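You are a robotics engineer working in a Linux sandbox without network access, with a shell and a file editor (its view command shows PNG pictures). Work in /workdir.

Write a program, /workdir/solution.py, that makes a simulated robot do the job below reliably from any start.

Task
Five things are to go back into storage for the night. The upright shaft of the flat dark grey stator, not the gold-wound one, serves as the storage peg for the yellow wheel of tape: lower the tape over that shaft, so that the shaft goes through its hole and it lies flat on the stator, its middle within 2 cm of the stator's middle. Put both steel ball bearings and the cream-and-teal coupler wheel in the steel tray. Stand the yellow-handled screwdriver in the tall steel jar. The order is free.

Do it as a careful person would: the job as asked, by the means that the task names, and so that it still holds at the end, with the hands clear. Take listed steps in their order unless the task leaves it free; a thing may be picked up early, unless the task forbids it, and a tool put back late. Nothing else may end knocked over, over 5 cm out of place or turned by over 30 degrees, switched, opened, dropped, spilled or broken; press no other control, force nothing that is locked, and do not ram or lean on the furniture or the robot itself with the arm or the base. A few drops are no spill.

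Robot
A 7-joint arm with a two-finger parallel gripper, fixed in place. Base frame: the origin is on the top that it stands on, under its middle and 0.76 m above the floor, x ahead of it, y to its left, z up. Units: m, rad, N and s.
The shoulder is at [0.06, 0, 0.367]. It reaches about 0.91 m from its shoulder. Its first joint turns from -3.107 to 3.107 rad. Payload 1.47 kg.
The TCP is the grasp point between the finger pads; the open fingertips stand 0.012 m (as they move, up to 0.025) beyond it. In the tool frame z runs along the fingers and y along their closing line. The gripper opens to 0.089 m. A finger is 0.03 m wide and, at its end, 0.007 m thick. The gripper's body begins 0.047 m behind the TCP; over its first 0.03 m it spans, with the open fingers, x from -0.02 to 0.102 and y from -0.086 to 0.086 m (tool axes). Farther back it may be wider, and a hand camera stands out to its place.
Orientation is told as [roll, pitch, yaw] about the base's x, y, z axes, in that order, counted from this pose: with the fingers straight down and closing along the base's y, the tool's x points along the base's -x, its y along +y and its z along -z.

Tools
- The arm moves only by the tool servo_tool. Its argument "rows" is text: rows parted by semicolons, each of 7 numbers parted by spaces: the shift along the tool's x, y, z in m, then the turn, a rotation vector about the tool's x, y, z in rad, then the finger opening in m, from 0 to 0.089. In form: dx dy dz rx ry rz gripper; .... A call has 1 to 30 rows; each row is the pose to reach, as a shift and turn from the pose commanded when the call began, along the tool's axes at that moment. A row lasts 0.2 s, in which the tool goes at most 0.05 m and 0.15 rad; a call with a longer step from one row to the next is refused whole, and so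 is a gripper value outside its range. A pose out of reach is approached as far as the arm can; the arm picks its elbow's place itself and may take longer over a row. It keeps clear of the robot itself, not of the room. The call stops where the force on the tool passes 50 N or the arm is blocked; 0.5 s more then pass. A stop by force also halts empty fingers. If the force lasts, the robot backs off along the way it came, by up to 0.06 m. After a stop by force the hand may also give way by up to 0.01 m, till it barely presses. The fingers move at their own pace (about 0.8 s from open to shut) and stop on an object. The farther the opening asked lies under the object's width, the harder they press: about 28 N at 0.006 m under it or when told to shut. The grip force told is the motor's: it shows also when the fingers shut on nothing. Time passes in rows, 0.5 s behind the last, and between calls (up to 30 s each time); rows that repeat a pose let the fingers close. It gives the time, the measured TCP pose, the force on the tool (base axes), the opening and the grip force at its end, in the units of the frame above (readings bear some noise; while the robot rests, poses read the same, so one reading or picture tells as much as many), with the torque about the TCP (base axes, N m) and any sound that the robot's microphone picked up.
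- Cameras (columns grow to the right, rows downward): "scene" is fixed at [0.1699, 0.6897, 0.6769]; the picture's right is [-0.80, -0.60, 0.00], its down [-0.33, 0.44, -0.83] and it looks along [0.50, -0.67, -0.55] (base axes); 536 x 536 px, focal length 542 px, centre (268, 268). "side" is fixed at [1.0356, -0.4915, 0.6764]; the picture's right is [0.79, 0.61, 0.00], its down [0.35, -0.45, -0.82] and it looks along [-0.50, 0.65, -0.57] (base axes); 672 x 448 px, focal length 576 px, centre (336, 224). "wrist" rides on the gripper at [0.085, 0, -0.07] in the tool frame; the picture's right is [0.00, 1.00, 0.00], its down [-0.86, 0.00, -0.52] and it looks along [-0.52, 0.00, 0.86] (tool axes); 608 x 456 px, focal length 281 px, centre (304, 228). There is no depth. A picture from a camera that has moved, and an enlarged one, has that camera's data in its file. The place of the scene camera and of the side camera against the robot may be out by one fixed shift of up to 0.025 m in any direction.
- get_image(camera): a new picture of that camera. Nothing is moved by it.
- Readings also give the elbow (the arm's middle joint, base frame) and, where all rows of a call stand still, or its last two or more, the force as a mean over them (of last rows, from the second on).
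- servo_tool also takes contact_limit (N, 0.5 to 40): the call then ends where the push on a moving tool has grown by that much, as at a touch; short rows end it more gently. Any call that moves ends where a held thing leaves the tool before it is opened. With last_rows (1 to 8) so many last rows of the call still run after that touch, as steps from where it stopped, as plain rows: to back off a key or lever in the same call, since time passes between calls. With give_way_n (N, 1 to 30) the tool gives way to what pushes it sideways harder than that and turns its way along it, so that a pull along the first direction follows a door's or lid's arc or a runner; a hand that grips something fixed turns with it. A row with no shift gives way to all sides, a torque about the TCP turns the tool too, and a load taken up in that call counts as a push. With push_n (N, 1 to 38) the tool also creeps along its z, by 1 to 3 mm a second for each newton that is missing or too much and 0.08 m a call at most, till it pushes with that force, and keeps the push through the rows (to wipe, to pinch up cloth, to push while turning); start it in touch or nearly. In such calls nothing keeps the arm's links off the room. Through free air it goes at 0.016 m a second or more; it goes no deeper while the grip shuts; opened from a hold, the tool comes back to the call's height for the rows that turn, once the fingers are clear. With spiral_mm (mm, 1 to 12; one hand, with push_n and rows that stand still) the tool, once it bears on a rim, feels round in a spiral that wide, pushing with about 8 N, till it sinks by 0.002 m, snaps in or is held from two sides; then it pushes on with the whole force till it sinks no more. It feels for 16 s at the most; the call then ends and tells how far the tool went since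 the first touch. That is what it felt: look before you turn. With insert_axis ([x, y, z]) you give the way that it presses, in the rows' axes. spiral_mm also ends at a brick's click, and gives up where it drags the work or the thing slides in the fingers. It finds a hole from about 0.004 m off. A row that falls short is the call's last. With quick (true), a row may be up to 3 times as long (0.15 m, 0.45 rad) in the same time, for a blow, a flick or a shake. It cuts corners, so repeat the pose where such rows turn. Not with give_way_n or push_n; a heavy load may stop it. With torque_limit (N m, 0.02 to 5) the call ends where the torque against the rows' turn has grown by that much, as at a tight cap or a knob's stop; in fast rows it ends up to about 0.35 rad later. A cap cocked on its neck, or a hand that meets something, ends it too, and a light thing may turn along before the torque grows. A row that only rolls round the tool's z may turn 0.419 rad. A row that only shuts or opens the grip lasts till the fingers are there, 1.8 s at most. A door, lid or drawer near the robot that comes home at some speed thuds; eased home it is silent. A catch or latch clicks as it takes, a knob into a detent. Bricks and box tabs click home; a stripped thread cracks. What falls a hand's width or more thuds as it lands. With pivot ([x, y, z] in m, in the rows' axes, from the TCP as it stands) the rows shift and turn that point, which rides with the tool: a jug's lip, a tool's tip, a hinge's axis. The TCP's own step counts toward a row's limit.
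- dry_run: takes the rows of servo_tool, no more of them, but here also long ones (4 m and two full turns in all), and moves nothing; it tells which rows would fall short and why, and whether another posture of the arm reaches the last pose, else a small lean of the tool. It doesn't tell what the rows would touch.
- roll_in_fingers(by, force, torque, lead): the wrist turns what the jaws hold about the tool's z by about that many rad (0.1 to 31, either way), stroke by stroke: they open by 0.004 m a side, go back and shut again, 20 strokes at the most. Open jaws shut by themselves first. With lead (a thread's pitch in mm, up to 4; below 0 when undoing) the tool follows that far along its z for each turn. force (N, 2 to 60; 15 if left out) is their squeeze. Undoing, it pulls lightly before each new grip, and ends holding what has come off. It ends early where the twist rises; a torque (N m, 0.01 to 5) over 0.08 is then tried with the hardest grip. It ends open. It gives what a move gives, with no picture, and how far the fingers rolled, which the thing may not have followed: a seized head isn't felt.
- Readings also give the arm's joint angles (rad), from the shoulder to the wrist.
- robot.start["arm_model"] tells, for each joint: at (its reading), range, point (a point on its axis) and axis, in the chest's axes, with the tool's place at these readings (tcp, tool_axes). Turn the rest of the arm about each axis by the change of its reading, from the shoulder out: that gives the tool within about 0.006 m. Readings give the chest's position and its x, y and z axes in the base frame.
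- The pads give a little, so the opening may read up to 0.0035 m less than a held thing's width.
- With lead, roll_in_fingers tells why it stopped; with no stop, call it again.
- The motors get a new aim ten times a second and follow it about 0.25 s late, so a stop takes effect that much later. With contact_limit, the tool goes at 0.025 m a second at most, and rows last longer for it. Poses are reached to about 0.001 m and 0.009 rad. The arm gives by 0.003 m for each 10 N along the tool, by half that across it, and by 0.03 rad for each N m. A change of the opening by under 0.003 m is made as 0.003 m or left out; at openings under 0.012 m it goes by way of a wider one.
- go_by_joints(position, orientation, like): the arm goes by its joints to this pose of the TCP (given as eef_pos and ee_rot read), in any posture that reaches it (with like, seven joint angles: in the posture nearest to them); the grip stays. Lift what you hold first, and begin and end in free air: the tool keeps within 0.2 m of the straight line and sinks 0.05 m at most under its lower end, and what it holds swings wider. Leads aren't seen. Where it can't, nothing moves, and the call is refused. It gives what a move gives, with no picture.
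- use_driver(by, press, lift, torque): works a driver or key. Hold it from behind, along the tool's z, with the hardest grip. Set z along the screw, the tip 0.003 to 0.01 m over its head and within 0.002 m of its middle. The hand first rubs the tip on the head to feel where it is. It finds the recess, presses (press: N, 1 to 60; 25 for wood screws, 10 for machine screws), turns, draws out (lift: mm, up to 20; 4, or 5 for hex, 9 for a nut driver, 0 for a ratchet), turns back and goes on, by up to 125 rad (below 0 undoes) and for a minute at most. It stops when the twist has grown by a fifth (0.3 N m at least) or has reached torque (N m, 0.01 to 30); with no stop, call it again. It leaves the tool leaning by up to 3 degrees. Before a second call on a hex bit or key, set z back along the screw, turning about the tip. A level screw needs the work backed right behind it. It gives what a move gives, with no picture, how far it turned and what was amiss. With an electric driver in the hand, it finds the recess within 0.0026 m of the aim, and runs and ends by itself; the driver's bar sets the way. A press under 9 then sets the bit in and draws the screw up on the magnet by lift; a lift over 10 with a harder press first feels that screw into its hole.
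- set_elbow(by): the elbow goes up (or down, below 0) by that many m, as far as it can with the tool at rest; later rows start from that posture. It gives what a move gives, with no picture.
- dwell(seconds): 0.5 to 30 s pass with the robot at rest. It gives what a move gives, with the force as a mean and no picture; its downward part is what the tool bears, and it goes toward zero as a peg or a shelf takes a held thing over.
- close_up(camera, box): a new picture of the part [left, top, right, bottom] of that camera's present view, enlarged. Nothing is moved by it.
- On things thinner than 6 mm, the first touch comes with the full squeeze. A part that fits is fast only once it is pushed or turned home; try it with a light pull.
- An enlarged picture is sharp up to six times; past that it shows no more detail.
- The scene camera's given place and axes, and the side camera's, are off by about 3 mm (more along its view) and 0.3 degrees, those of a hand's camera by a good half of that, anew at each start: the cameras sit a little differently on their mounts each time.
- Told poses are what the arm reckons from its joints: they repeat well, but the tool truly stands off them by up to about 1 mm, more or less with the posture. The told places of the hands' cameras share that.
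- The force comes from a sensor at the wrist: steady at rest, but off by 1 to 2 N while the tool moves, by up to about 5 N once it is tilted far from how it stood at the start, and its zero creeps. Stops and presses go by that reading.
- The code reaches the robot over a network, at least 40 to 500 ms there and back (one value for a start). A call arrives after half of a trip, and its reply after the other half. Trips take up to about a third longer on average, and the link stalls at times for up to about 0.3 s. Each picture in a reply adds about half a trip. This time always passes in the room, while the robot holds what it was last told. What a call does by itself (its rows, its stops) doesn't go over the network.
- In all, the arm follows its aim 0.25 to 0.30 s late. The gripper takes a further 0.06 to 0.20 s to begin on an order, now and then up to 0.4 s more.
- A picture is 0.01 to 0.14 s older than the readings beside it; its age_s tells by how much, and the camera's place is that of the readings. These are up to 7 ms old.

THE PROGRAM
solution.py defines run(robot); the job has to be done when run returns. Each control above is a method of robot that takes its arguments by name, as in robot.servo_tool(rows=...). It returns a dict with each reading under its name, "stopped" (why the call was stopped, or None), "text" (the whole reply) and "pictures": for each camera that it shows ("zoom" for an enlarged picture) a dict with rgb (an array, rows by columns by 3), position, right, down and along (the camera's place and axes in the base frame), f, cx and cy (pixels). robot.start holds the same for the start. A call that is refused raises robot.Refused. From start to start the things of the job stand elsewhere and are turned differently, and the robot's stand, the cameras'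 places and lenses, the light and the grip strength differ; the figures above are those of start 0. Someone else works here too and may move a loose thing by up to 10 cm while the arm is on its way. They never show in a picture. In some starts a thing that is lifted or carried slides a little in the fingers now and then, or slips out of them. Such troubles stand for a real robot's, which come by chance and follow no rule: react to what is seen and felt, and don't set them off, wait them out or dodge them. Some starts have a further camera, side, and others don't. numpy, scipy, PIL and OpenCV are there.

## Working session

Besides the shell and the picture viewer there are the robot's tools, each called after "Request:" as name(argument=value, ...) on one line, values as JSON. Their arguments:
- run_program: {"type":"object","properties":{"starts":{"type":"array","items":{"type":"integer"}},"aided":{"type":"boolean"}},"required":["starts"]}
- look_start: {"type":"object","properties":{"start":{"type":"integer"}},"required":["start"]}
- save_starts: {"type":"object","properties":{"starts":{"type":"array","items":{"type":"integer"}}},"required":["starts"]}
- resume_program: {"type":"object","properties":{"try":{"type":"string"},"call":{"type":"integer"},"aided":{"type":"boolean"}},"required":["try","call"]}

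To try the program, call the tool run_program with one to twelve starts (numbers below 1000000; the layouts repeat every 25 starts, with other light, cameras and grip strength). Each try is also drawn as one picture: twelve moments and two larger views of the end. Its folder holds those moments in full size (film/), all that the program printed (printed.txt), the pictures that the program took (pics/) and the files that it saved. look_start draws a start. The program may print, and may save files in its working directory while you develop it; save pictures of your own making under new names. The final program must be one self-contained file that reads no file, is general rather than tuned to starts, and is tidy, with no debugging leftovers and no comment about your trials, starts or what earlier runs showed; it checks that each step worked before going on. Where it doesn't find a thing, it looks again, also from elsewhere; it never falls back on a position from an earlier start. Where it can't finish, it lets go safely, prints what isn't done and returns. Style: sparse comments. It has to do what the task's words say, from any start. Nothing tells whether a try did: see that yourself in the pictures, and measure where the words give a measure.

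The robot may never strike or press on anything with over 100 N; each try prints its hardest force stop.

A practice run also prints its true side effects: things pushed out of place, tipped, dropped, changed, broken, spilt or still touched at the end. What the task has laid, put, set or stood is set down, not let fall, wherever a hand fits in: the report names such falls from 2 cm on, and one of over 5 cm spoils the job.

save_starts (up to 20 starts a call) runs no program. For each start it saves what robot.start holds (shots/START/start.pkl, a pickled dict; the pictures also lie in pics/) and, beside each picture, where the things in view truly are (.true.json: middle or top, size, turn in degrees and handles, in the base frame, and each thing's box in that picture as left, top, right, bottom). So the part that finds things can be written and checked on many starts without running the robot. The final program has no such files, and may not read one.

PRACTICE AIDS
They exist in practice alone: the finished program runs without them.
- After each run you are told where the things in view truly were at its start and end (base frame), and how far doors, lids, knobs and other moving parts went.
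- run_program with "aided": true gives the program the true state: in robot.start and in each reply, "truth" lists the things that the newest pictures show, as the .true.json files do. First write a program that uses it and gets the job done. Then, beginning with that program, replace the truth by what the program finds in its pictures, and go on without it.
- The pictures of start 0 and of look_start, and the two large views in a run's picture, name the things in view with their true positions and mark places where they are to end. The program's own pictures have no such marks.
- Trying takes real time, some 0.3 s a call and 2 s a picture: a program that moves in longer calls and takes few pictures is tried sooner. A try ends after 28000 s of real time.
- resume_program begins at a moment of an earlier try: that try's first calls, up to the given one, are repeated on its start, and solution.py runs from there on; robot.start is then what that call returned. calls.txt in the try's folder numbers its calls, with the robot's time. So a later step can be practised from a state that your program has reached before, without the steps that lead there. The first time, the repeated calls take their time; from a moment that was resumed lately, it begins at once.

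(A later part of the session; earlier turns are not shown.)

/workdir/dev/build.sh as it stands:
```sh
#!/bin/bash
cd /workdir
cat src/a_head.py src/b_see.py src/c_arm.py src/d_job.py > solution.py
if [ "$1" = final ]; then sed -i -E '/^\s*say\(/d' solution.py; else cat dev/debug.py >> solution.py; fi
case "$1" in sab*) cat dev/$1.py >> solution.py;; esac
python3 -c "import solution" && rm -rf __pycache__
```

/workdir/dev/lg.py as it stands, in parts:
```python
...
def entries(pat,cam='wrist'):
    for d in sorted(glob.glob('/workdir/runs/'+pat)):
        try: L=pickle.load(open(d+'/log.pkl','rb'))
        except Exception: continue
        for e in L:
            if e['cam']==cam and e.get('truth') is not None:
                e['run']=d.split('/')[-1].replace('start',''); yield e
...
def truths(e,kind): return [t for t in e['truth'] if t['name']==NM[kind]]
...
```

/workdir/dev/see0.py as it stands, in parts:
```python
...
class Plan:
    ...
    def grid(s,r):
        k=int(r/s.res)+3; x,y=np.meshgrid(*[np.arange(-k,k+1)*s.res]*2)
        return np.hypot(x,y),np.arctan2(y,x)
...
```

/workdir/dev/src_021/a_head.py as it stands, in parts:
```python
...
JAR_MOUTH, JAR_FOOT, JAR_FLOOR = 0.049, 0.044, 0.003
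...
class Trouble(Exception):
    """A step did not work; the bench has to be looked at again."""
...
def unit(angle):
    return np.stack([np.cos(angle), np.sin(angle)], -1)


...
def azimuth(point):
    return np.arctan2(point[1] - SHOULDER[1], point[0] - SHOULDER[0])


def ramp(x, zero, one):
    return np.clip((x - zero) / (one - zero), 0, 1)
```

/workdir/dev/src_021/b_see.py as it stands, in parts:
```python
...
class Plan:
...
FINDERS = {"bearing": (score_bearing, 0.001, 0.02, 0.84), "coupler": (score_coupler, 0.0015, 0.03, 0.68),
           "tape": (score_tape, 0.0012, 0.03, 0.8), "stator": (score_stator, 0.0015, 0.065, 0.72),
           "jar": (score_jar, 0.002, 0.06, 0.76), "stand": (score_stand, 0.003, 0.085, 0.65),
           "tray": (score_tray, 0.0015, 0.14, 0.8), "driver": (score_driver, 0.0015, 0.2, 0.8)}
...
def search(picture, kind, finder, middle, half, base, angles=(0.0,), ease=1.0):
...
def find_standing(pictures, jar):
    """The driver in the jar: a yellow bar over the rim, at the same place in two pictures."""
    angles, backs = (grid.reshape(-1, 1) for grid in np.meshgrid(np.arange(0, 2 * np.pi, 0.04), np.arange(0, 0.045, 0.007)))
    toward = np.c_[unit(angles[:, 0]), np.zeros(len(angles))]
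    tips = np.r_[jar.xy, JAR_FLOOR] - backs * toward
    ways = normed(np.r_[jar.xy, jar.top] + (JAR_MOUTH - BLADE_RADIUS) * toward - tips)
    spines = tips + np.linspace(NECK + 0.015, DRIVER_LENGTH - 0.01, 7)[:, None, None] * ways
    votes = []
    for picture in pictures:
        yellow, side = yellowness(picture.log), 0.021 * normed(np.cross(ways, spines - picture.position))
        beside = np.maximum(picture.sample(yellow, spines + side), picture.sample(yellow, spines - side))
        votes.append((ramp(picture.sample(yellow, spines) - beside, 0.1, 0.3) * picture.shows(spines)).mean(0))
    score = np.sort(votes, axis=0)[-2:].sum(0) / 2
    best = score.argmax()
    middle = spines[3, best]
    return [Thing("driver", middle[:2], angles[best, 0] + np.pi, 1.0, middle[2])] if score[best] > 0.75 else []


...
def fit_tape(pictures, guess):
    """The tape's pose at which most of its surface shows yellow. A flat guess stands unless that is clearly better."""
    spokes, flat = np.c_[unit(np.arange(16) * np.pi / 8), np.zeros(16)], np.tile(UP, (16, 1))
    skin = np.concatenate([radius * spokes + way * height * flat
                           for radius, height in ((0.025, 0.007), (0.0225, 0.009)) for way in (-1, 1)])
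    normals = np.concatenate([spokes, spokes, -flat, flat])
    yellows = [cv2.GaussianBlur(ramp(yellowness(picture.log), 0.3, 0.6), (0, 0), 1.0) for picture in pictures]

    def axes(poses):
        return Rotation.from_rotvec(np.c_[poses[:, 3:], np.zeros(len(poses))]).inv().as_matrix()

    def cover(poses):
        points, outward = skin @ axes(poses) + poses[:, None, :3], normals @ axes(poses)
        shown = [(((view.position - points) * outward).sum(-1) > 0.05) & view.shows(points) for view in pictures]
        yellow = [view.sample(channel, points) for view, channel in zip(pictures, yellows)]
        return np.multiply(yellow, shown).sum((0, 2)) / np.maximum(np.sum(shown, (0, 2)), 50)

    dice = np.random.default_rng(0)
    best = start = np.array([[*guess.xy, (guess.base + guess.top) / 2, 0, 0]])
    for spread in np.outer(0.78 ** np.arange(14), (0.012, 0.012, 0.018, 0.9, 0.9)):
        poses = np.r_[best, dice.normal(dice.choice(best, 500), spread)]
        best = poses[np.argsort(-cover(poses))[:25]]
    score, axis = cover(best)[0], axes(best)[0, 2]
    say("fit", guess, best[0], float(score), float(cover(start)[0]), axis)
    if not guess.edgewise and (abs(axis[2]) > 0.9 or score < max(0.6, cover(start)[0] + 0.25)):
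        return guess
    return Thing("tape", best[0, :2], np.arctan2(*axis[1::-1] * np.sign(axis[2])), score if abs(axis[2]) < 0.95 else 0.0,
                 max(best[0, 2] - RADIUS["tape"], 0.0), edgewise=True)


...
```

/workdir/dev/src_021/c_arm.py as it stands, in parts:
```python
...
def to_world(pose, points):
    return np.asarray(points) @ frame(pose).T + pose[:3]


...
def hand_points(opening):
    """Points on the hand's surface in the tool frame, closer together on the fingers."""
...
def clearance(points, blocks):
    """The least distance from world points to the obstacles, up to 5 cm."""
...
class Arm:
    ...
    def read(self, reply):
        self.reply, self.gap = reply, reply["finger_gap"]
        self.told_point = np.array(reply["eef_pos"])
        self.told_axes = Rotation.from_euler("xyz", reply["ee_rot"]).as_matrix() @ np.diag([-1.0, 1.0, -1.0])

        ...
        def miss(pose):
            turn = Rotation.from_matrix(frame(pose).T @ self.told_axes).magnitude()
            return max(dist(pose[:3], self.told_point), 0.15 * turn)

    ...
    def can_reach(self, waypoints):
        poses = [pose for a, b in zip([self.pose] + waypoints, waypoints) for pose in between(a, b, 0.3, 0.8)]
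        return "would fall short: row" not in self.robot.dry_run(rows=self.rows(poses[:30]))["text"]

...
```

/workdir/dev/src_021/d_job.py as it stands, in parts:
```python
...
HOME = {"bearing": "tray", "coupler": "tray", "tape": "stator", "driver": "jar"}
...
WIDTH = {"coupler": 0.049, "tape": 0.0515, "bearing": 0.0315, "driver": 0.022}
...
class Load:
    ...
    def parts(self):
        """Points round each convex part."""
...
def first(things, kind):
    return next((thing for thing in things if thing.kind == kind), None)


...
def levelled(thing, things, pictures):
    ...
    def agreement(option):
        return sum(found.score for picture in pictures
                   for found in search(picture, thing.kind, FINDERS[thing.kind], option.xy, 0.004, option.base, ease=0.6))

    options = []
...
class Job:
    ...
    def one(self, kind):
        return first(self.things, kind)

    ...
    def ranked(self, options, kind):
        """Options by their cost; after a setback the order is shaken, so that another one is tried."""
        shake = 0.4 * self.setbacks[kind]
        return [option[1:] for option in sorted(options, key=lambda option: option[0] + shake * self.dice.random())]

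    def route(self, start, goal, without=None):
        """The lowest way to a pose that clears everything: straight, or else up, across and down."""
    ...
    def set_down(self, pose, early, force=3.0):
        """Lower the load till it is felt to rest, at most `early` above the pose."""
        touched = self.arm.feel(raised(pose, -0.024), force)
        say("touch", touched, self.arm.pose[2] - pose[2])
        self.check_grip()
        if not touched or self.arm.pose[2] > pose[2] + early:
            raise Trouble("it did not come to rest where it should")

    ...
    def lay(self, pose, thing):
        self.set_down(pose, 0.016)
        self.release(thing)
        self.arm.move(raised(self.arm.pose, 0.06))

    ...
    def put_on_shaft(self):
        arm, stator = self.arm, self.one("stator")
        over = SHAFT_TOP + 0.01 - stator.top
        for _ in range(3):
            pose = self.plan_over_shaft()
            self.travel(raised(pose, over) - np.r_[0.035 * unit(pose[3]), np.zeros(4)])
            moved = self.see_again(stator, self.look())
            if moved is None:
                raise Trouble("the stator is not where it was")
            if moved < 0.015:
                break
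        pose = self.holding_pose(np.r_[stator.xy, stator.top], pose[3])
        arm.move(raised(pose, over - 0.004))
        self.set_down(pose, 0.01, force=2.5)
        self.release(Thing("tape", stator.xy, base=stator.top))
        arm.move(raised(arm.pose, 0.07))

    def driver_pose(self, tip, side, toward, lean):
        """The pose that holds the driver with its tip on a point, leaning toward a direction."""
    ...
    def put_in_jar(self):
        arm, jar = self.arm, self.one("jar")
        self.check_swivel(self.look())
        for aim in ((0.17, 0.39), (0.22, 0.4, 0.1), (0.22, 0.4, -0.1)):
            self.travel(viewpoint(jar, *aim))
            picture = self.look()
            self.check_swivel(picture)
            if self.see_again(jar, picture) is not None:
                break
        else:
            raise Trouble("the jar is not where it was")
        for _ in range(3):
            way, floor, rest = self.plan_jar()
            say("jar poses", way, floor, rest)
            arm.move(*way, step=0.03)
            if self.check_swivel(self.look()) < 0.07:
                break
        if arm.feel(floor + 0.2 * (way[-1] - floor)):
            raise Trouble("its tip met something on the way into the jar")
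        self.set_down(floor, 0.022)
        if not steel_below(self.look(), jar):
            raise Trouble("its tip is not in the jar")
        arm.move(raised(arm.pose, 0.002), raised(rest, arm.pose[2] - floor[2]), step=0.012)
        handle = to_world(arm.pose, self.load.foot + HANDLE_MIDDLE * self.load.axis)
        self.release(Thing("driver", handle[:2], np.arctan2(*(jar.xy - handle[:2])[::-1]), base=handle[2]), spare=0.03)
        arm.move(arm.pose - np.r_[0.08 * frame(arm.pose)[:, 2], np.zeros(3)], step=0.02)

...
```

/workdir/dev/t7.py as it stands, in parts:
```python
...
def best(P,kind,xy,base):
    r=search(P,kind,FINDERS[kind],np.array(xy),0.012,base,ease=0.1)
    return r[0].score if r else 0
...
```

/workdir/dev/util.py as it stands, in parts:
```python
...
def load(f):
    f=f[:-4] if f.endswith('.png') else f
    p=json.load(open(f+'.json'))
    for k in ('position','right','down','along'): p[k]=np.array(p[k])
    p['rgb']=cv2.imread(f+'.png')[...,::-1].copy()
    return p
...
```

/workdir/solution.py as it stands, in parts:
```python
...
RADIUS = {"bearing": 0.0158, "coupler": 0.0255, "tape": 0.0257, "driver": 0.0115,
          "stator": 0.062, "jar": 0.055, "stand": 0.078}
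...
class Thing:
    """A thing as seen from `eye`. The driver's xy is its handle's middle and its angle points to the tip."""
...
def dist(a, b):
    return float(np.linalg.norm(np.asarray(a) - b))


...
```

View /workdir/start0/pics/000_side.png

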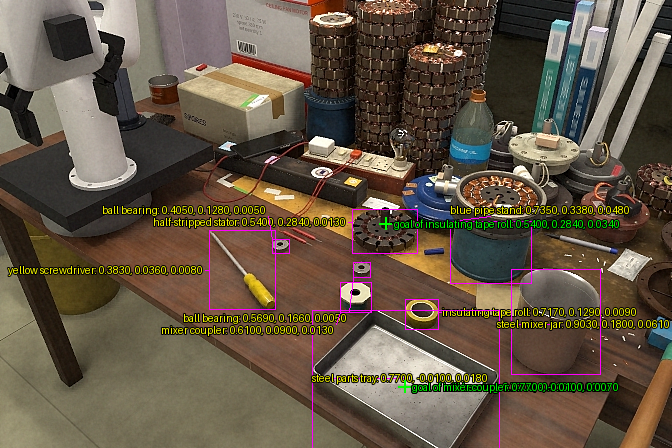

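```bash
cd /workdir; ls runs | awk -F_ '{print $1}' | uniq -c | tr '\n' ';'; echo; for d in runs/00[1-8]_*; do echo "== $d: $(wc -l < $d/solution.py) lines"; grep -i -n "driver\|tilt" $d/printed.txt | tail -4 | cut -c1-260; done 2>/dev/null | head -90; ls dev
```

```text
      1 003;      2 004;      2 005;     12 006;      1 007;      6 008;      1 009;      1 010;      3 011;      6 012;      6 013;      7 014;      6 015;     12 016;      5 017;      6 018;      6 019;      6 020;     12 021;
== runs/003_start0: 59 lines
== runs/004_start12: 45 lines
== runs/004_start2: 45 lines
== runs/005_start12: 52 lines
== runs/005_start2: 52 lines
== runs/006_start25: 52 lines
== runs/006_start26: 52 lines
== runs/006_start28: 52 lines
== runs/006_start29: 52 lines
== runs/006_start30: 52 lines
== runs/006_start31: 52 lines
== runs/006_start32: 52 lines
== runs/006_start33: 52 lines
== runs/006_start34: 52 lines
== runs/006_start36: 52 lines
== runs/006_start38: 52 lines
== runs/006_start39: 52 lines
== runs/007_start0: 943 lines
== runs/008_start1: 943 lines
2:TROUBLE driver stopped in row 6: the held thing left the tool; the commanded pose is now the measured one
== runs/008_start2: 943 lines
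1:TROUBLE driver the arm fell short
== runs/008_start3: 943 lines
2:TROUBLE driver the jar is not where it was
== runs/008_start4: 943 lines
1:TROUBLE driver stopped in row 5: the held thing left the tool; the commanded pose is now the measured one
== runs/008_start5: 943 lines
1:TROUBLE driver stopped in row 2: the held thing left the tool; the commanded pose is now the measured one
== runs/008_start6: 943 lines
base0.py
base1.py
build.sh
crop.py
data.py
debug.py
ev0.py
ev1.py
lay.py
lg.py
lst.py
m1.py
m2.py
m3.py
m4.py
mont.py
pp.py
sab.py
sab2.py
sab3.py
see0.py
src_016
src_019
src_021
st.py
t1.py
t10.py
t11.py
t12.py
t13.py
t14.py
t15.py
t2.py
t3.py
t4.py
t5.py
t6.py
t7.py
t8.py
t9.py
tr.py
util.py
```

```bash
cd /workdir; for r in 003_start0 007_start0 008_start6; do echo == $r; grep -n -i "lean\|resting" runs/$r/solution.py | cut -c1-200 | head -12; done; cd dev; python3 - <<'EOF'
from lg import *
import collections
for d in sorted(glob.glob('/workdir/runs/00[78]_*')+glob.glob('/workdir/runs/01[0-4]_*')):
    run=d.split('/')[-1]; es=list(entries(run)); T=[(e['n'],t) for e in es for t in truths(e,'driver') if t['centre'][2]>0.09]; J=[t for e in es for t in truths(e,'jar')]
    if T: print(run,[(n,t['tilt'],t['centre'][2],round(dist(t['centre'][:2],np.array(J[-1]['centre'][:2])),3)) for n,t in T[-5:]])
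EOF
```

```text
== 003_start0
== 007_start0
494:        """Go through the waypoints, resting for a row at each; true if the last one was reached."""
775:        for (cost, xy), swing, lean in product(spots, SWINGS[::3], (0, 0.1, -0.1, 0.2, -0.2, 0.3, 0.4)):
777:            options.append((cost + 3 * abs(lean) + 0.2 * abs(heading - self.arm.pose[3]), xy, heading, lean))
779:        for _, xy, heading, lean in sorted(options, key=lambda option: option[0]):
780:            pose = self.holding_pose(np.r_[xy, TRAY_FLOOR + radius * abs(np.sin(lean))], heading, level + lean)
834:    def driver_pose(self, tip, side, toward, lean):
835:        """The pose that holds the driver with its tip on a point, leaning toward a direction."""
836:        up = np.r_[np.sin(lean) * unit(toward), np.cos(lean)]
844:        """Poses that bring the tip over the jar, onto its floor, and then lean the driver on the rim."""
852:            poses = [self.driver_pose(np.r_[jar.xy - back * unit(toward), z], side, toward, lean) for back, z, lean in steps]
== 008_start6
494:        """Go through the waypoints, resting for a row at each; true if the last one was reached."""
775:        for (cost, xy), swing, lean in product(spots, SWINGS[::3], (0, 0.1, -0.1, 0.2, -0.2, 0.3, 0.4)):
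777:            options.append((cost + 3 * abs(lean) + 0.2 * abs(heading - self.arm.pose[3]), xy, heading, lean))
779:        for _, xy, heading, lean in sorted(options, key=lambda option: option[0]):
780:            pose = self.holding_pose(np.r_[xy, TRAY_FLOOR + radius * abs(np.sin(lean))], heading, level + lean)
834:    def driver_pose(self, tip, side, toward, lean):
835:        """The pose that holds the driver with its tip on a point, leaning toward a direction."""
836:        up = np.r_[np.sin(lean) * unit(toward), np.cos(lean)]
844:        """Poses that bring the tip over the jar, onto its floor, and then lean the driver on the rim."""
852:            poses = [self.driver_pose(np.r_[jar.xy - back * unit(toward), z], side, toward, lean) for back, z, lean in steps]
007_start0 [(83, 160, 0.263, 0.047), (93, 143, 0.113, 0.04), (95, 143, 0.113, 0.04), (97, 143, 0.113, 0.04), (99, 143, 0.113, 0.04)]
008_start2 [(86, 160, 0.224, 0.046), (89, 140, 0.111, 0.043), (91, 140, 0.111, 0.043), (93, 140, 0.111, 0.043), (95, 140, 0.111, 0.043)]
008_start3 [(81, 145, 0.168, 0.243), (82, 145, 0.168, 0.244)]
008_start6 [(83, 160, 0.271, 0.048), (93, 143, 0.113, 0.041), (95, 143, 0.113, 0.041), (97, 143, 0.113, 0.041), (99, 143, 0.113, 0.041)]
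011_start1 [(175, 143, 0.113, 0.041), (177, 143, 0.113, 0.041), (179, 143, 0.113, 0.041), (181, 143, 0.113, 0.041), (183, 143, 0.113, 0.041)]
011_start2 [(98, 149, 0.155, 0.187), (101, 161, 0.269, 0.052), (109, 141, 0.114, 0.042), (111, 141, 0.114, 0.042), (113, 141, 0.114, 0.042)]
011_start7 [(205, 143, 0.113, 0.04), (211, 143, 0.113, 0.04), (213, 143, 0.113, 0.04), (215, 143, 0.113, 0.04), (217, 143, 0.113, 0.04)]
012_start10 [(151, 142, 0.112, 0.041), (153, 142, 0.112, 0.041), (155, 142, 0.112, 0.041), (157, 142, 0.112, 0.041), (159, 142, 0.112, 0.041)]
012_start11 [(101, 143, 0.114, 0.04), (103, 143, 0.114, 0.04), (105, 143, 0.114, 0.04), (107, 143, 0.114, 0.04), (109, 143, 0.114, 0.04)]
012_start12 [(219, 149, 0.276, 0.076), (223, 149, 0.125, 0.065), (253, 166, 0.146, 0.156), (256, 150, 0.274, 0.07), (260, 149, 0.123, 0.056)]
012_start13 [(130, 141, 0.113, 0.041), (132, 141, 0.113, 0.041), (134, 141, 0.113, 0.041), (136, 141, 0.113, 0.041), (138, 141, 0.113, 0.041)]
012_start8 [(108, 143, 0.113, 0.042), (110, 143, 0.113, 0.042), (112, 143, 0.113, 0.042), (114, 143, 0.113, 0.042), (116, 143, 0.113, 0.042)]
012_start9 [(104, 141, 0.113, 0.044), (106, 141, 0.113, 0.044), (108, 141, 0.113, 0.044), (110, 141, 0.113, 0.044), (112, 141, 0.113, 0.044)]
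013_start10 [(102, 142, 0.112, 0.04), (104, 142, 0.112, 0.04), (106, 142, 0.112, 0.04), (108, 142, 0.112, 0.04), (110, 142, 0.112, 0.04)]
013_start12 [(124, 143, 0.114, 0.041), (126, 143, 0.114, 0.041), (128, 143, 0.114, 0.041), (130, 143, 0.114, 0.041), (132, 143, 0.114, 0.041)]
013_start14 [(126, 142, 0.113, 0.042), (128, 142, 0.113, 0.042), (130, 142, 0.113, 0.042), (132, 142, 0.113, 0.042), (134, 142, 0.113, 0.042)]
013_start15 [(86, 157, 0.293, 0.192), (89, 160, 0.271, 0.045), (97, 142, 0.112, 0.04), (99, 142, 0.112, 0.04), (101, 142, 0.112, 0.04)]
013_start16 [(106, 144, 0.114, 0.04), (108, 144, 0.114, 0.04), (110, 144, 0.114, 0.04), (112, 144, 0.114, 0.04), (114, 144, 0.114, 0.04)]
013_start17 [(211, 143, 0.114, 0.04), (213, 143, 0.114, 0.04), (215, 143, 0.114, 0.04), (217, 143, 0.114, 0.04), (219, 143, 0.114, 0.04)]
014_start18 [(109, 142, 0.112, 0.04), (111, 142, 0.112, 0.04), (113, 142, 0.112, 0.04), (115, 142, 0.112, 0.04), (117, 142, 0.112, 0.04)]
014_start19 [(105, 143, 0.113, 0.042), (107, 143, 0.113, 0.042), (109, 143, 0.113, 0.042), (111, 143, 0.113, 0.042), (113, 143, 0.113, 0.042)]
014_start20 [(96, 160, 0.27, 0.047), (100, 160, 0.131, 0.028), (105, 143, 0.113, 0.039), (107, 143, 0.113, 0.039), (109, 143, 0.113, 0.039)]
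014_start21 [(111, 142, 0.112, 0.04), (113, 142, 0.112, 0.04), (115, 142, 0.112, 0.04), (117, 142, 0.112, 0.04), (119, 142, 0.112, 0.04)]
014_start22 [(96, 160, 0.272, 0.048), (100, 160, 0.131, 0.028), (105, 143, 0.113, 0.041), (107, 143, 0.113, 0.041), (109, 143, 0.113, 0.041)]
014_start23 [(109, 143, 0.113, 0.04), (111, 143, 0.113, 0.04), (113, 143, 0.113, 0.04), (115, 143, 0.113, 0.04), (117, 143, 0.113, 0.04)]
014_start24 [(103, 141, 0.113, 0.042), (105, 141, 0.113, 0.042), (107, 141, 0.113, 0.042), (109, 141, 0.113, 0.042), (111, 141, 0.113, 0.042)]
```

```bash
cd /workdir; cat > dev/sab4.py <<'EOF'

# ---- development only: the driver is released with its tip at other places of the jar's floor
for _k in ("bearing", "coupler", "tape"): HOME.pop(_k)
DISCS = ()
def _plan(self):
    jar, blocks = self.one("jar"), self.blocks()
    back = {0: -0.02, 1: 0.0, 2: 0.018}[int(round(self.one("stator").xy[0] / 0.05)) % 3]
    print("back", back)
    points, outward = hand_points(WIDTH["driver"] + 0.03), azimuth(jar.xy)
    resting = np.arctan2(back + JAR_MOUTH - 0.006, jar.top - JAR_FLOOR)
    steps = ((0.0, jar.top + 0.02, 0.3), (back, JAR_FLOOR, resting - 0.08), (back, JAR_FLOOR, resting))
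    options = []
    for side, swing in product((1, -1), np.arange(-0.3, 1.3, 0.1)):
        toward = outward - side * (np.pi / 2 + swing)
        poses = [self.driver_pose(np.r_[jar.xy - b * unit(toward), z], side, toward, lean) for b, z, lean in steps]
        room = min(clearance(to_world(pose, points), blocks) for pose in poses)
        far = max(map(stretch, poses))
        if room > 0.006 and far < 0.636:
            options.append((2 * ramp(room, 0.03, 0.0) + abs(poses[1][3] - azimuth(poses[1])) + ramp(far, 0.61, 0.636) + 0.4 * (side < 0), *poses))
    for entry, floor, rest in self.ranked(options, "driver")[:12]:
        way = self.route(self.arm.pose, entry)
        if self.arm.can_reach(way + [floor, rest]):
            return way, floor, rest
    raise Trouble("the jar is out of reach")
Job.plan_jar = _plan
_jar = Job.put_in_jar
def _watch(s):
    _jar(s)
    for i in range(4):
        o = s.robot.get_image(camera="scene")
        print(s.arm.reply["time_s"], [(t["centre"], t.get("tilt")) for t in o["truth"] if t["name"] in ("yellow screwdriver", "steel mixer jar")])
        s.arm.read(s.robot.dwell(seconds=15))
    s.setbacks["driver"] = 99
Job.put_in_jar = _watch
EOF
dev/build.sh sab4
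```

```text
(no output)
```

Request:
run_program(starts=[5,6,11], aided=true)

```text
start 5: the program ran to its end; ended at 138 s after 42 calls; force stops 0; side effects: none; picture: runs/022_start5/film.png
truly, at the start (base frame, m): insulating tape roll middle [0.521, 0.116, 0.009], turned -66.0 degrees; half-stripped stator middle [0.49, 0.284, 0.013], turned 8.0 degrees; ball bearing middle [0.642, 0.231, 0.005], turned 87.0 degrees; steel parts tray middle [0.72, -0.01, 0.018], turned 90.0 degrees; ball bearing middle [0.455, 0.145, 0.005], turned -8.0 degrees; mixer coupler middle [0.488, -0.081, 0.013], turned -47.0 degrees; yellow screwdriver middle [0.333, 0.036, 0.008], turned 70.0 degrees; steel mixer jar middle [0.845, 0.175, 0.061], turned -82.0 degrees; blue pipe stand middle [0.685, 0.338, 0.048], turned 0.0 degrees
truly, at the end (base frame, m): insulating tape roll middle [0.521, 0.116, 0.009], turned -66.0 degrees; half-stripped stator middle [0.49, 0.284, 0.013], turned 8.0 degrees; ball bearing middle [0.642, 0.231, 0.005], turned 87.0 degrees; steel parts tray middle [0.72, -0.01, 0.018], turned 90.0 degrees; ball bearing middle [0.455, 0.145, 0.005], turned -8.0 degrees; mixer coupler middle [0.488, -0.081, 0.013], turned -47.0 degrees; yellow screwdriver middle [0.855, 0.137, 0.112], turned 5.0 degrees; steel mixer jar middle [0.845, 0.175, 0.061], turned -82.0 degrees; blue pipe stand middle [0.685, 0.338, 0.048], turned 0.0 degrees; stator shaft middle [0.49, 0.284, 0.046], slid to 0.0 (shut 0.0, open 0.01); test probe middle [0.366, 0.168, 0.003], turned 90.0 degrees; test probe middle [0.373, 0.188, 0.003], turned 90.0 degrees; 128 mm rewound stator middle [0.685, 0.344, 0.131], turned 0.0 degrees; rotor shell middle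 [0.685, 0.344, 0.12], turned 0.0 degrees; test lead middle [0.31, 0.288, 0.028]; test lead middle [0.319, 0.298, 0.03]
truly, parts that move: stator shaft slides from 0 (shut) to 10 (open) mm: 0 at the start, 0 to 0 on the way, 0 at the end; blue motor shaft turns from 0 (shut) to 360 (open) degrees: -0 at the start, -0 to -0 on the way, -0 at the end
back 0.0
68.2 [([0.855, 0.137, 0.112], 142), ([0.845, 0.175, 0.061], 0)]
83.9 [([0.855, 0.137, 0.112], 142), ([0.845, 0.175, 0.061], 0)]
99.5 [([0.855, 0.137, 0.112], 142), ([0.845, 0.175, 0.061], 0)]
115.2 [([0.855, 0.137, 0.112], 142), ([0.845, 0.175, 0.061], 0)]

start 6: the program ran to its end; ended at 155 s after 43 calls; force stops 0; side effects: none; picture: runs/022_start6/film.png
truly, at the start (base frame, m): insulating tape roll middle [0.619, 0.151, 0.009], turned -9.0 degrees; half-stripped stator middle [0.54, 0.284, 0.013], turned 8.0 degrees; ball bearing middle [0.493, -0.071, 0.005], turned 132.0 degrees; steel parts tray middle [0.77, -0.01, 0.018], turned 90.0 degrees; ball bearing middle [0.591, -0.009, 0.005], turned -102.0 degrees; mixer coupler middle [0.563, 0.057, 0.013], turned 4.0 degrees; yellow screwdriver middle [0.383, 0.036, 0.008], turned 70.0 degrees; steel mixer jar middle [0.89, 0.18, 0.061], turned 12.0 degrees; blue pipe stand middle [0.735, 0.338, 0.048], turned 0.0 degrees
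truly, at the end (base frame, m): insulating tape roll middle [0.619, 0.151, 0.009], turned -9.0 degrees; half-stripped stator middle [0.54, 0.284, 0.013], turned 8.0 degrees; ball bearing middle [0.493, -0.071, 0.005], turned 132.0 degrees; steel parts tray middle [0.77, -0.01, 0.018], turned 90.0 degrees; ball bearing middle [0.591, -0.009, 0.005], turned -102.0 degrees; mixer coupler middle [0.563, 0.057, 0.013], turned 4.0 degrees; yellow screwdriver middle [0.872, 0.145, 0.113], turned 124.0 degrees; steel mixer jar middle [0.89, 0.18, 0.061], turned 12.0 degrees; blue pipe stand middle [0.735, 0.338, 0.048], turned 0.0 degrees; test probe middle [0.416, 0.168, 0.003], turned 90.0 degrees; test probe middle [0.423, 0.188, 0.003], turned 90.0 degrees; stator shaft middle [0.54, 0.284, 0.046], slid to 0.0 (shut 0.0, open 0.01); test lead middle [0.36, 0.288, 0.028]; test lead middle [0.369, 0.298, 0.03]; 128 mm rewound stator middle [0.735, 0.344, 0.131], turned 0.0 degrees; slot paper offcut middle [0.291, 0.268, 0.0], its own corners [[0.28, 0.248, 0.0], [0.312, 0.276, 0.0], [0.301, 0.288, 0.0], [0.27, 0.26, 0.0]], 100% lying open
truly, parts that move: stator shaft slides from 0 (shut) to 10 (open) mm: 0 at the start, 0 to 0 on the way, 0 at the end; blue motor shaft turns from 0 (shut) to 360 (open) degrees: -0 at the start, -0 to -0 on the way, -0 at the end
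back 0.018
78.7 [([0.872, 0.145, 0.113], 143), ([0.89, 0.18, 0.061], 0)]
95.2 [([0.872, 0.145, 0.113], 143), ([0.89, 0.18, 0.061], 0)]
111.8 [([0.872, 0.145, 0.113], 143), ([0.89, 0.18, 0.061], 0)]
128.2 [([0.872, 0.145, 0.113], 143), ([0.89, 0.18, 0.061], 0)]

start 11: the program ran to its end; ended at 147 s after 42 calls; force stops 0; side effects: none; picture: runs/022_start11/film.png
truly, at the start (base frame, m): insulating tape roll middle [0.671, 0.127, 0.009], turned 94.0 degrees; half-stripped stator middle [0.59, 0.284, 0.013], turned 8.0 degrees; ball bearing middle [0.37, 0.133, 0.005], turned -174.0 degrees; steel parts tray middle [0.82, -0.01, 0.018], turned 90.0 degrees; ball bearing middle [0.538, -0.083, 0.005], turned -125.0 degrees; mixer coupler middle [0.649, 0.045, 0.013], turned 104.0 degrees; yellow screwdriver middle [0.433, 0.036, 0.008], turned 70.0 degrees; steel mixer jar middle [0.804, 0.138, 0.061], turned 1.0 degrees; blue pipe stand middle [0.785, 0.338, 0.048], turned 0.0 degrees; test probe middle [0.466, 0.168, 0.003], turned 90.0 degrees; test probe middle [0.473, 0.188, 0.003], turned 90.0 degrees; test lead middle [0.41, 0.288, 0.028]; charging cable middle [0.244, 0.256, 0.029]; test lead middle [0.419, 0.298, 0.03]; charging cable plug middle [0.187, 0.269, 0.055], turned -17.0 degrees
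truly, at the end (base frame, m): insulating tape roll middle [0.671, 0.127, 0.009], turned 94.0 degrees; half-stripped stator middle [0.59, 0.284, 0.013], turned 8.0 degrees; ball bearing middle [0.37, 0.133, 0.005], turned -174.0 degrees; steel parts tray middle [0.82, -0.01, 0.018], turned 90.0 degrees; ball bearing middle [0.538, -0.083, 0.005], turned -125.0 degrees; mixer coupler middle [0.649, 0.045, 0.013], turned 104.0 degrees; yellow screwdriver middle [0.772, 0.113, 0.113], turned 142.0 degrees; steel mixer jar middle [0.805, 0.138, 0.061], turned 0.0 degrees; blue pipe stand middle [0.785, 0.338, 0.048], turned 0.0 degrees; test probe middle [0.466, 0.168, 0.003], turned 90.0 degrees; test probe middle [0.473, 0.188, 0.003], turned 90.0 degrees; stator shaft middle [0.59, 0.284, 0.046], slid to 0.0 (shut 0.0, open 0.01); test lead middle [0.41, 0.288, 0.028]; test lead middle [0.419, 0.298, 0.03]; slot paper offcut middle [0.341, 0.268, 0.0], its own corners [[0.33, 0.248, 0.0], [0.362, 0.276, 0.0], [0.351, 0.288, 0.0], [0.32, 0.26, 0.0]], 100% lying open; sound bar power key middle [0.323, 0.341, 0.05], slid to -0.0 (shut 0.0, open 0.002)
truly, parts that move: stator shaft slides from 0 (shut) to 10 (open) mm: 0 at the start, 0 to 0 on the way, 0 at the end; sound bar power key slides from 0 (shut) to 2 (open) mm: -0 at the start, -0 to -0 on the way, -0 at the end; blue motor shaft turns from 0 (shut) to 360 (open) degrees: -0 at the start, -0 to -0 on the way, -0 at the end
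back -0.02
74.0 [([0.772, 0.113, 0.113], 143), ([0.805, 0.138, 0.061], 0)]
90.2 [([0.772, 0.113, 0.113], 143), ([0.805, 0.138, 0.061], 0)]
106.4 [([0.772, 0.113, 0.113], 143), ([0.805, 0.138, 0.061], 0)]
122.6 [([0.772, 0.113, 0.113], 143), ([0.805, 0.138, 0.061], 0)]
```

```bash
cd /workdir; awk 'length>120{print FILENAME":"FNR": "$0}' src/*.py
```

```text
src/b_see.py:265:     angles, backs = (grid.reshape(-1, 1) for grid in np.meshgrid(np.arange(0, 2 * np.pi, 0.04), np.arange(0, 0.045, 0.007)))
src/b_see.py:330:     return Thing("tape", best[0, :2], np.arctan2(*axis[1::-1] * np.sign(axis[2])), score if abs(axis[2]) < 0.95 else 0.0,
src/c_arm.py:150:         self.pose = min(poses, key=miss).copy() if self.reply["stopped"] or miss(poses[-1]) > 0.004 else poses[-1].copy()
src/d_job.py:102:                    for found in search(picture, thing.kind, FINDERS[thing.kind], option.xy, 0.004, option.base, ease=0.6))
src/d_job.py:210:         self.things = found + [thing for thing in self.things if thing.kind not in HOME and not first(found, thing.kind)]
src/d_job.py:253:         body = np.concatenate([hand_points(max(self.arm.gap, self.arm.opening))] + (self.load.parts() if self.load else []))
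src/d_job.py:297:         """Headings and tilts for the hand, each with its cost. The driver is held with the fingers slanted to its tip."""
src/d_job.py:453:                 options.append((3 * ramp(room, 0.02, 0.0) + 0.3 * abs(pose[3] - self.arm.pose[3]) + 0.2 * abs(swing), pose))
src/d_job.py:493:             poses = [self.driver_pose(np.r_[jar.xy - back * unit(toward), z], side, toward, lean) for back, z, lean in steps]
```

```bash
cd /workdir; python3 - <<'EOF'
def sub(f, a, b):
    s=open(f).read(); assert s.count(a)==1, (f,a,s.count(a)); open(f,'w').write(s.replace(a,b))
B='src/b_see.py'; C='src/c_arm.py'; D='src/d_job.py'
sub(B,'''    angles, backs = (grid.reshape(-1, 1) for grid in np.meshgrid(np.arange(0, 2 * np.pi, 0.04), np.arange(0, 0.045, 0.007)))
    toward = np.c_[unit(angles[:, 0]), np.zeros(len(angles))]
    tips = np.r_[jar.xy, JAR_FLOOR] - backs * toward
''','''    backs, angles = np.array(list(product(np.arange(0, 0.045, 0.007), np.arange(0, 2 * np.pi, 0.04)))).T
    toward = np.c_[unit(angles), np.zeros(len(angles))]
    tips = np.r_[jar.xy, JAR_FLOOR] - backs[:, None] * toward
''')
sub(B,'angles[best, 0] + np.pi','angles[best] + np.pi')
sub(B,'''    score, axis = cover(best)[0], axes(best)[0, 2]
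''','''    score, centre, axis = cover(best)[0], best[0, :3], axes(best)[0, 2]
    x, y, z = axis * np.sign(axis[2])
''')
sub(B,'(abs(axis[2]) > 0.9 or score','(z > 0.9 or score')
sub(B,'''    return Thing("tape", best[0, :2], np.arctan2(*axis[1::-1] * np.sign(axis[2])), score if abs(axis[2]) < 0.95 else 0.0,
                 max(best[0, 2] - RADIUS["tape"], 0.0), edgewise=True)
''','''    base = max(centre[2] - RADIUS["tape"], 0.0)
    return Thing("tape", centre[:2], np.arctan2(y, x), score if z < 0.95 else 0.0, base, edgewise=True)
''')
sub(C,'''        self.pose = min(poses, key=miss).copy() if self.reply["stopped"] or miss(poses[-1]) > 0.004 else poses[-1].copy()
''','''        short = self.reply["stopped"] or miss(poses[-1]) > 0.004
        self.pose = (min(poses, key=miss) if short else poses[-1]).copy()
''')
sub(D,'''        return sum(found.score for picture in pictures
                   for found in search(picture, thing.kind, FINDERS[thing.kind], option.xy, 0.004, option.base, ease=0.6))
''','''        return sum(found.score for view in pictures
                   for found in search(view, thing.kind, FINDERS[thing.kind], option.xy, 0.004, option.base, ease=0.6))
''')
sub(D,'''        self.things = found + [thing for thing in self.things if thing.kind not in HOME and not first(found, thing.kind)]
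''','''        hidden = [thing for thing in self.things if thing.kind not in HOME and not first(found, thing.kind)]
        self.things = found + hidden
''')
sub(D,'''        body = np.concatenate([hand_points(max(self.arm.gap, self.arm.opening))] + (self.load.parts() if self.load else []))
        blocks = self.blocks(without)
''','''        hand, blocks = hand_points(max(self.arm.gap, self.arm.opening)), self.blocks(without)
        body = np.concatenate([hand] + (self.load.parts() if self.load else []))
''')
sub(D,'"""Headings and tilts for the hand, each with its cost. The driver is held with the fingers slanted to its tip."""','"""Headings and tilts for the hand, with their costs. For the driver the fingers slant toward its tip."""')
sub(D,'''                options.append((3 * ramp(room, 0.02, 0.0) + 0.3 * abs(pose[3] - self.arm.pose[3]) + 0.2 * abs(swing), pose))
''','''                cost = 3 * ramp(room, 0.02, 0.0) + 0.3 * abs(pose[3] - self.arm.pose[3]) + 0.2 * abs(swing)
                options.append((cost, pose))
''')
sub(D,'''            poses = [self.driver_pose(np.r_[jar.xy - back * unit(toward), z], side, toward, lean) for back, z, lean in steps]
''','''            poses = [self.driver_pose(np.r_[jar.xy - back * unit(toward), z], side, toward, lean)
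                     for back, z, lean in steps]
''')
sub(D,'''        self.set_down(pose, 0.016)
''','''        self.set_down(pose, early=0.016)
''')
sub(D,'self.set_down(pose, 0.01, force=2.5)','self.set_down(pose, early=0.01, force=2.5)')
sub(D,'self.set_down(floor, 0.022)','self.set_down(floor, early=0.022)')
EOF
dev/build.sh final; awk 'length>120{print FILENAME":"FNR": "$0}' solution.py; grep -n "say(\|print(" solution.py; grep -n "#" solution.py | cut -c1-150
```

```text
1218:                print(f"Setback with {NAMES[thing.kind]}: {trouble}.")
1229:        print(f"Stopped early: {trouble}.")
1233:        print(f"Not done: {NAMES[kind]} was not seen at its place at the {HOME[kind]}.")
17:# Sizes of the things, in m.
82:# ---------------------------------------------------------------- seeing
305:# For each kind: its scorer, the plan's cell size, the shape's extent and the least score.
310:# Shapes that are not round are first searched coarsely, over half a turn.
440:# ---------------------------------------------------------------- the hand and its room
441:# A pose is x, y, z, heading, tilt, spin. With no tilt the fingers point down and the hand camera stands out
442:# toward the heading; tilt swings the fingers toward the heading; spin rolls the hand about its own axis.
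656:# ---------------------------------------------------------------- the job
662:# How high above a thing's foot the fingertips stay.
664:# Places to look from: swing from the middle of the work, distance out, height and tilt.
667:# The driver's handle: distance from the tip and radius.
670:# Ways to open the hand round a thing: cost, spare opening and how far the pads are set off its middle.
787:    # ------------------------------------------------------------ what is where
897:    # ------------------------------------------------------------ moving about
919:                # A load comes down again as soon as it can.
937:    # ------------------------------------------------------------ picking up
957:        # A far tray is reached with a tilted hand, so the coupler, which goes in last, is gripped that way.
1036:    # ------------------------------------------------------------ setting down
1195:    # ------------------------------------------------------------ all of it
```

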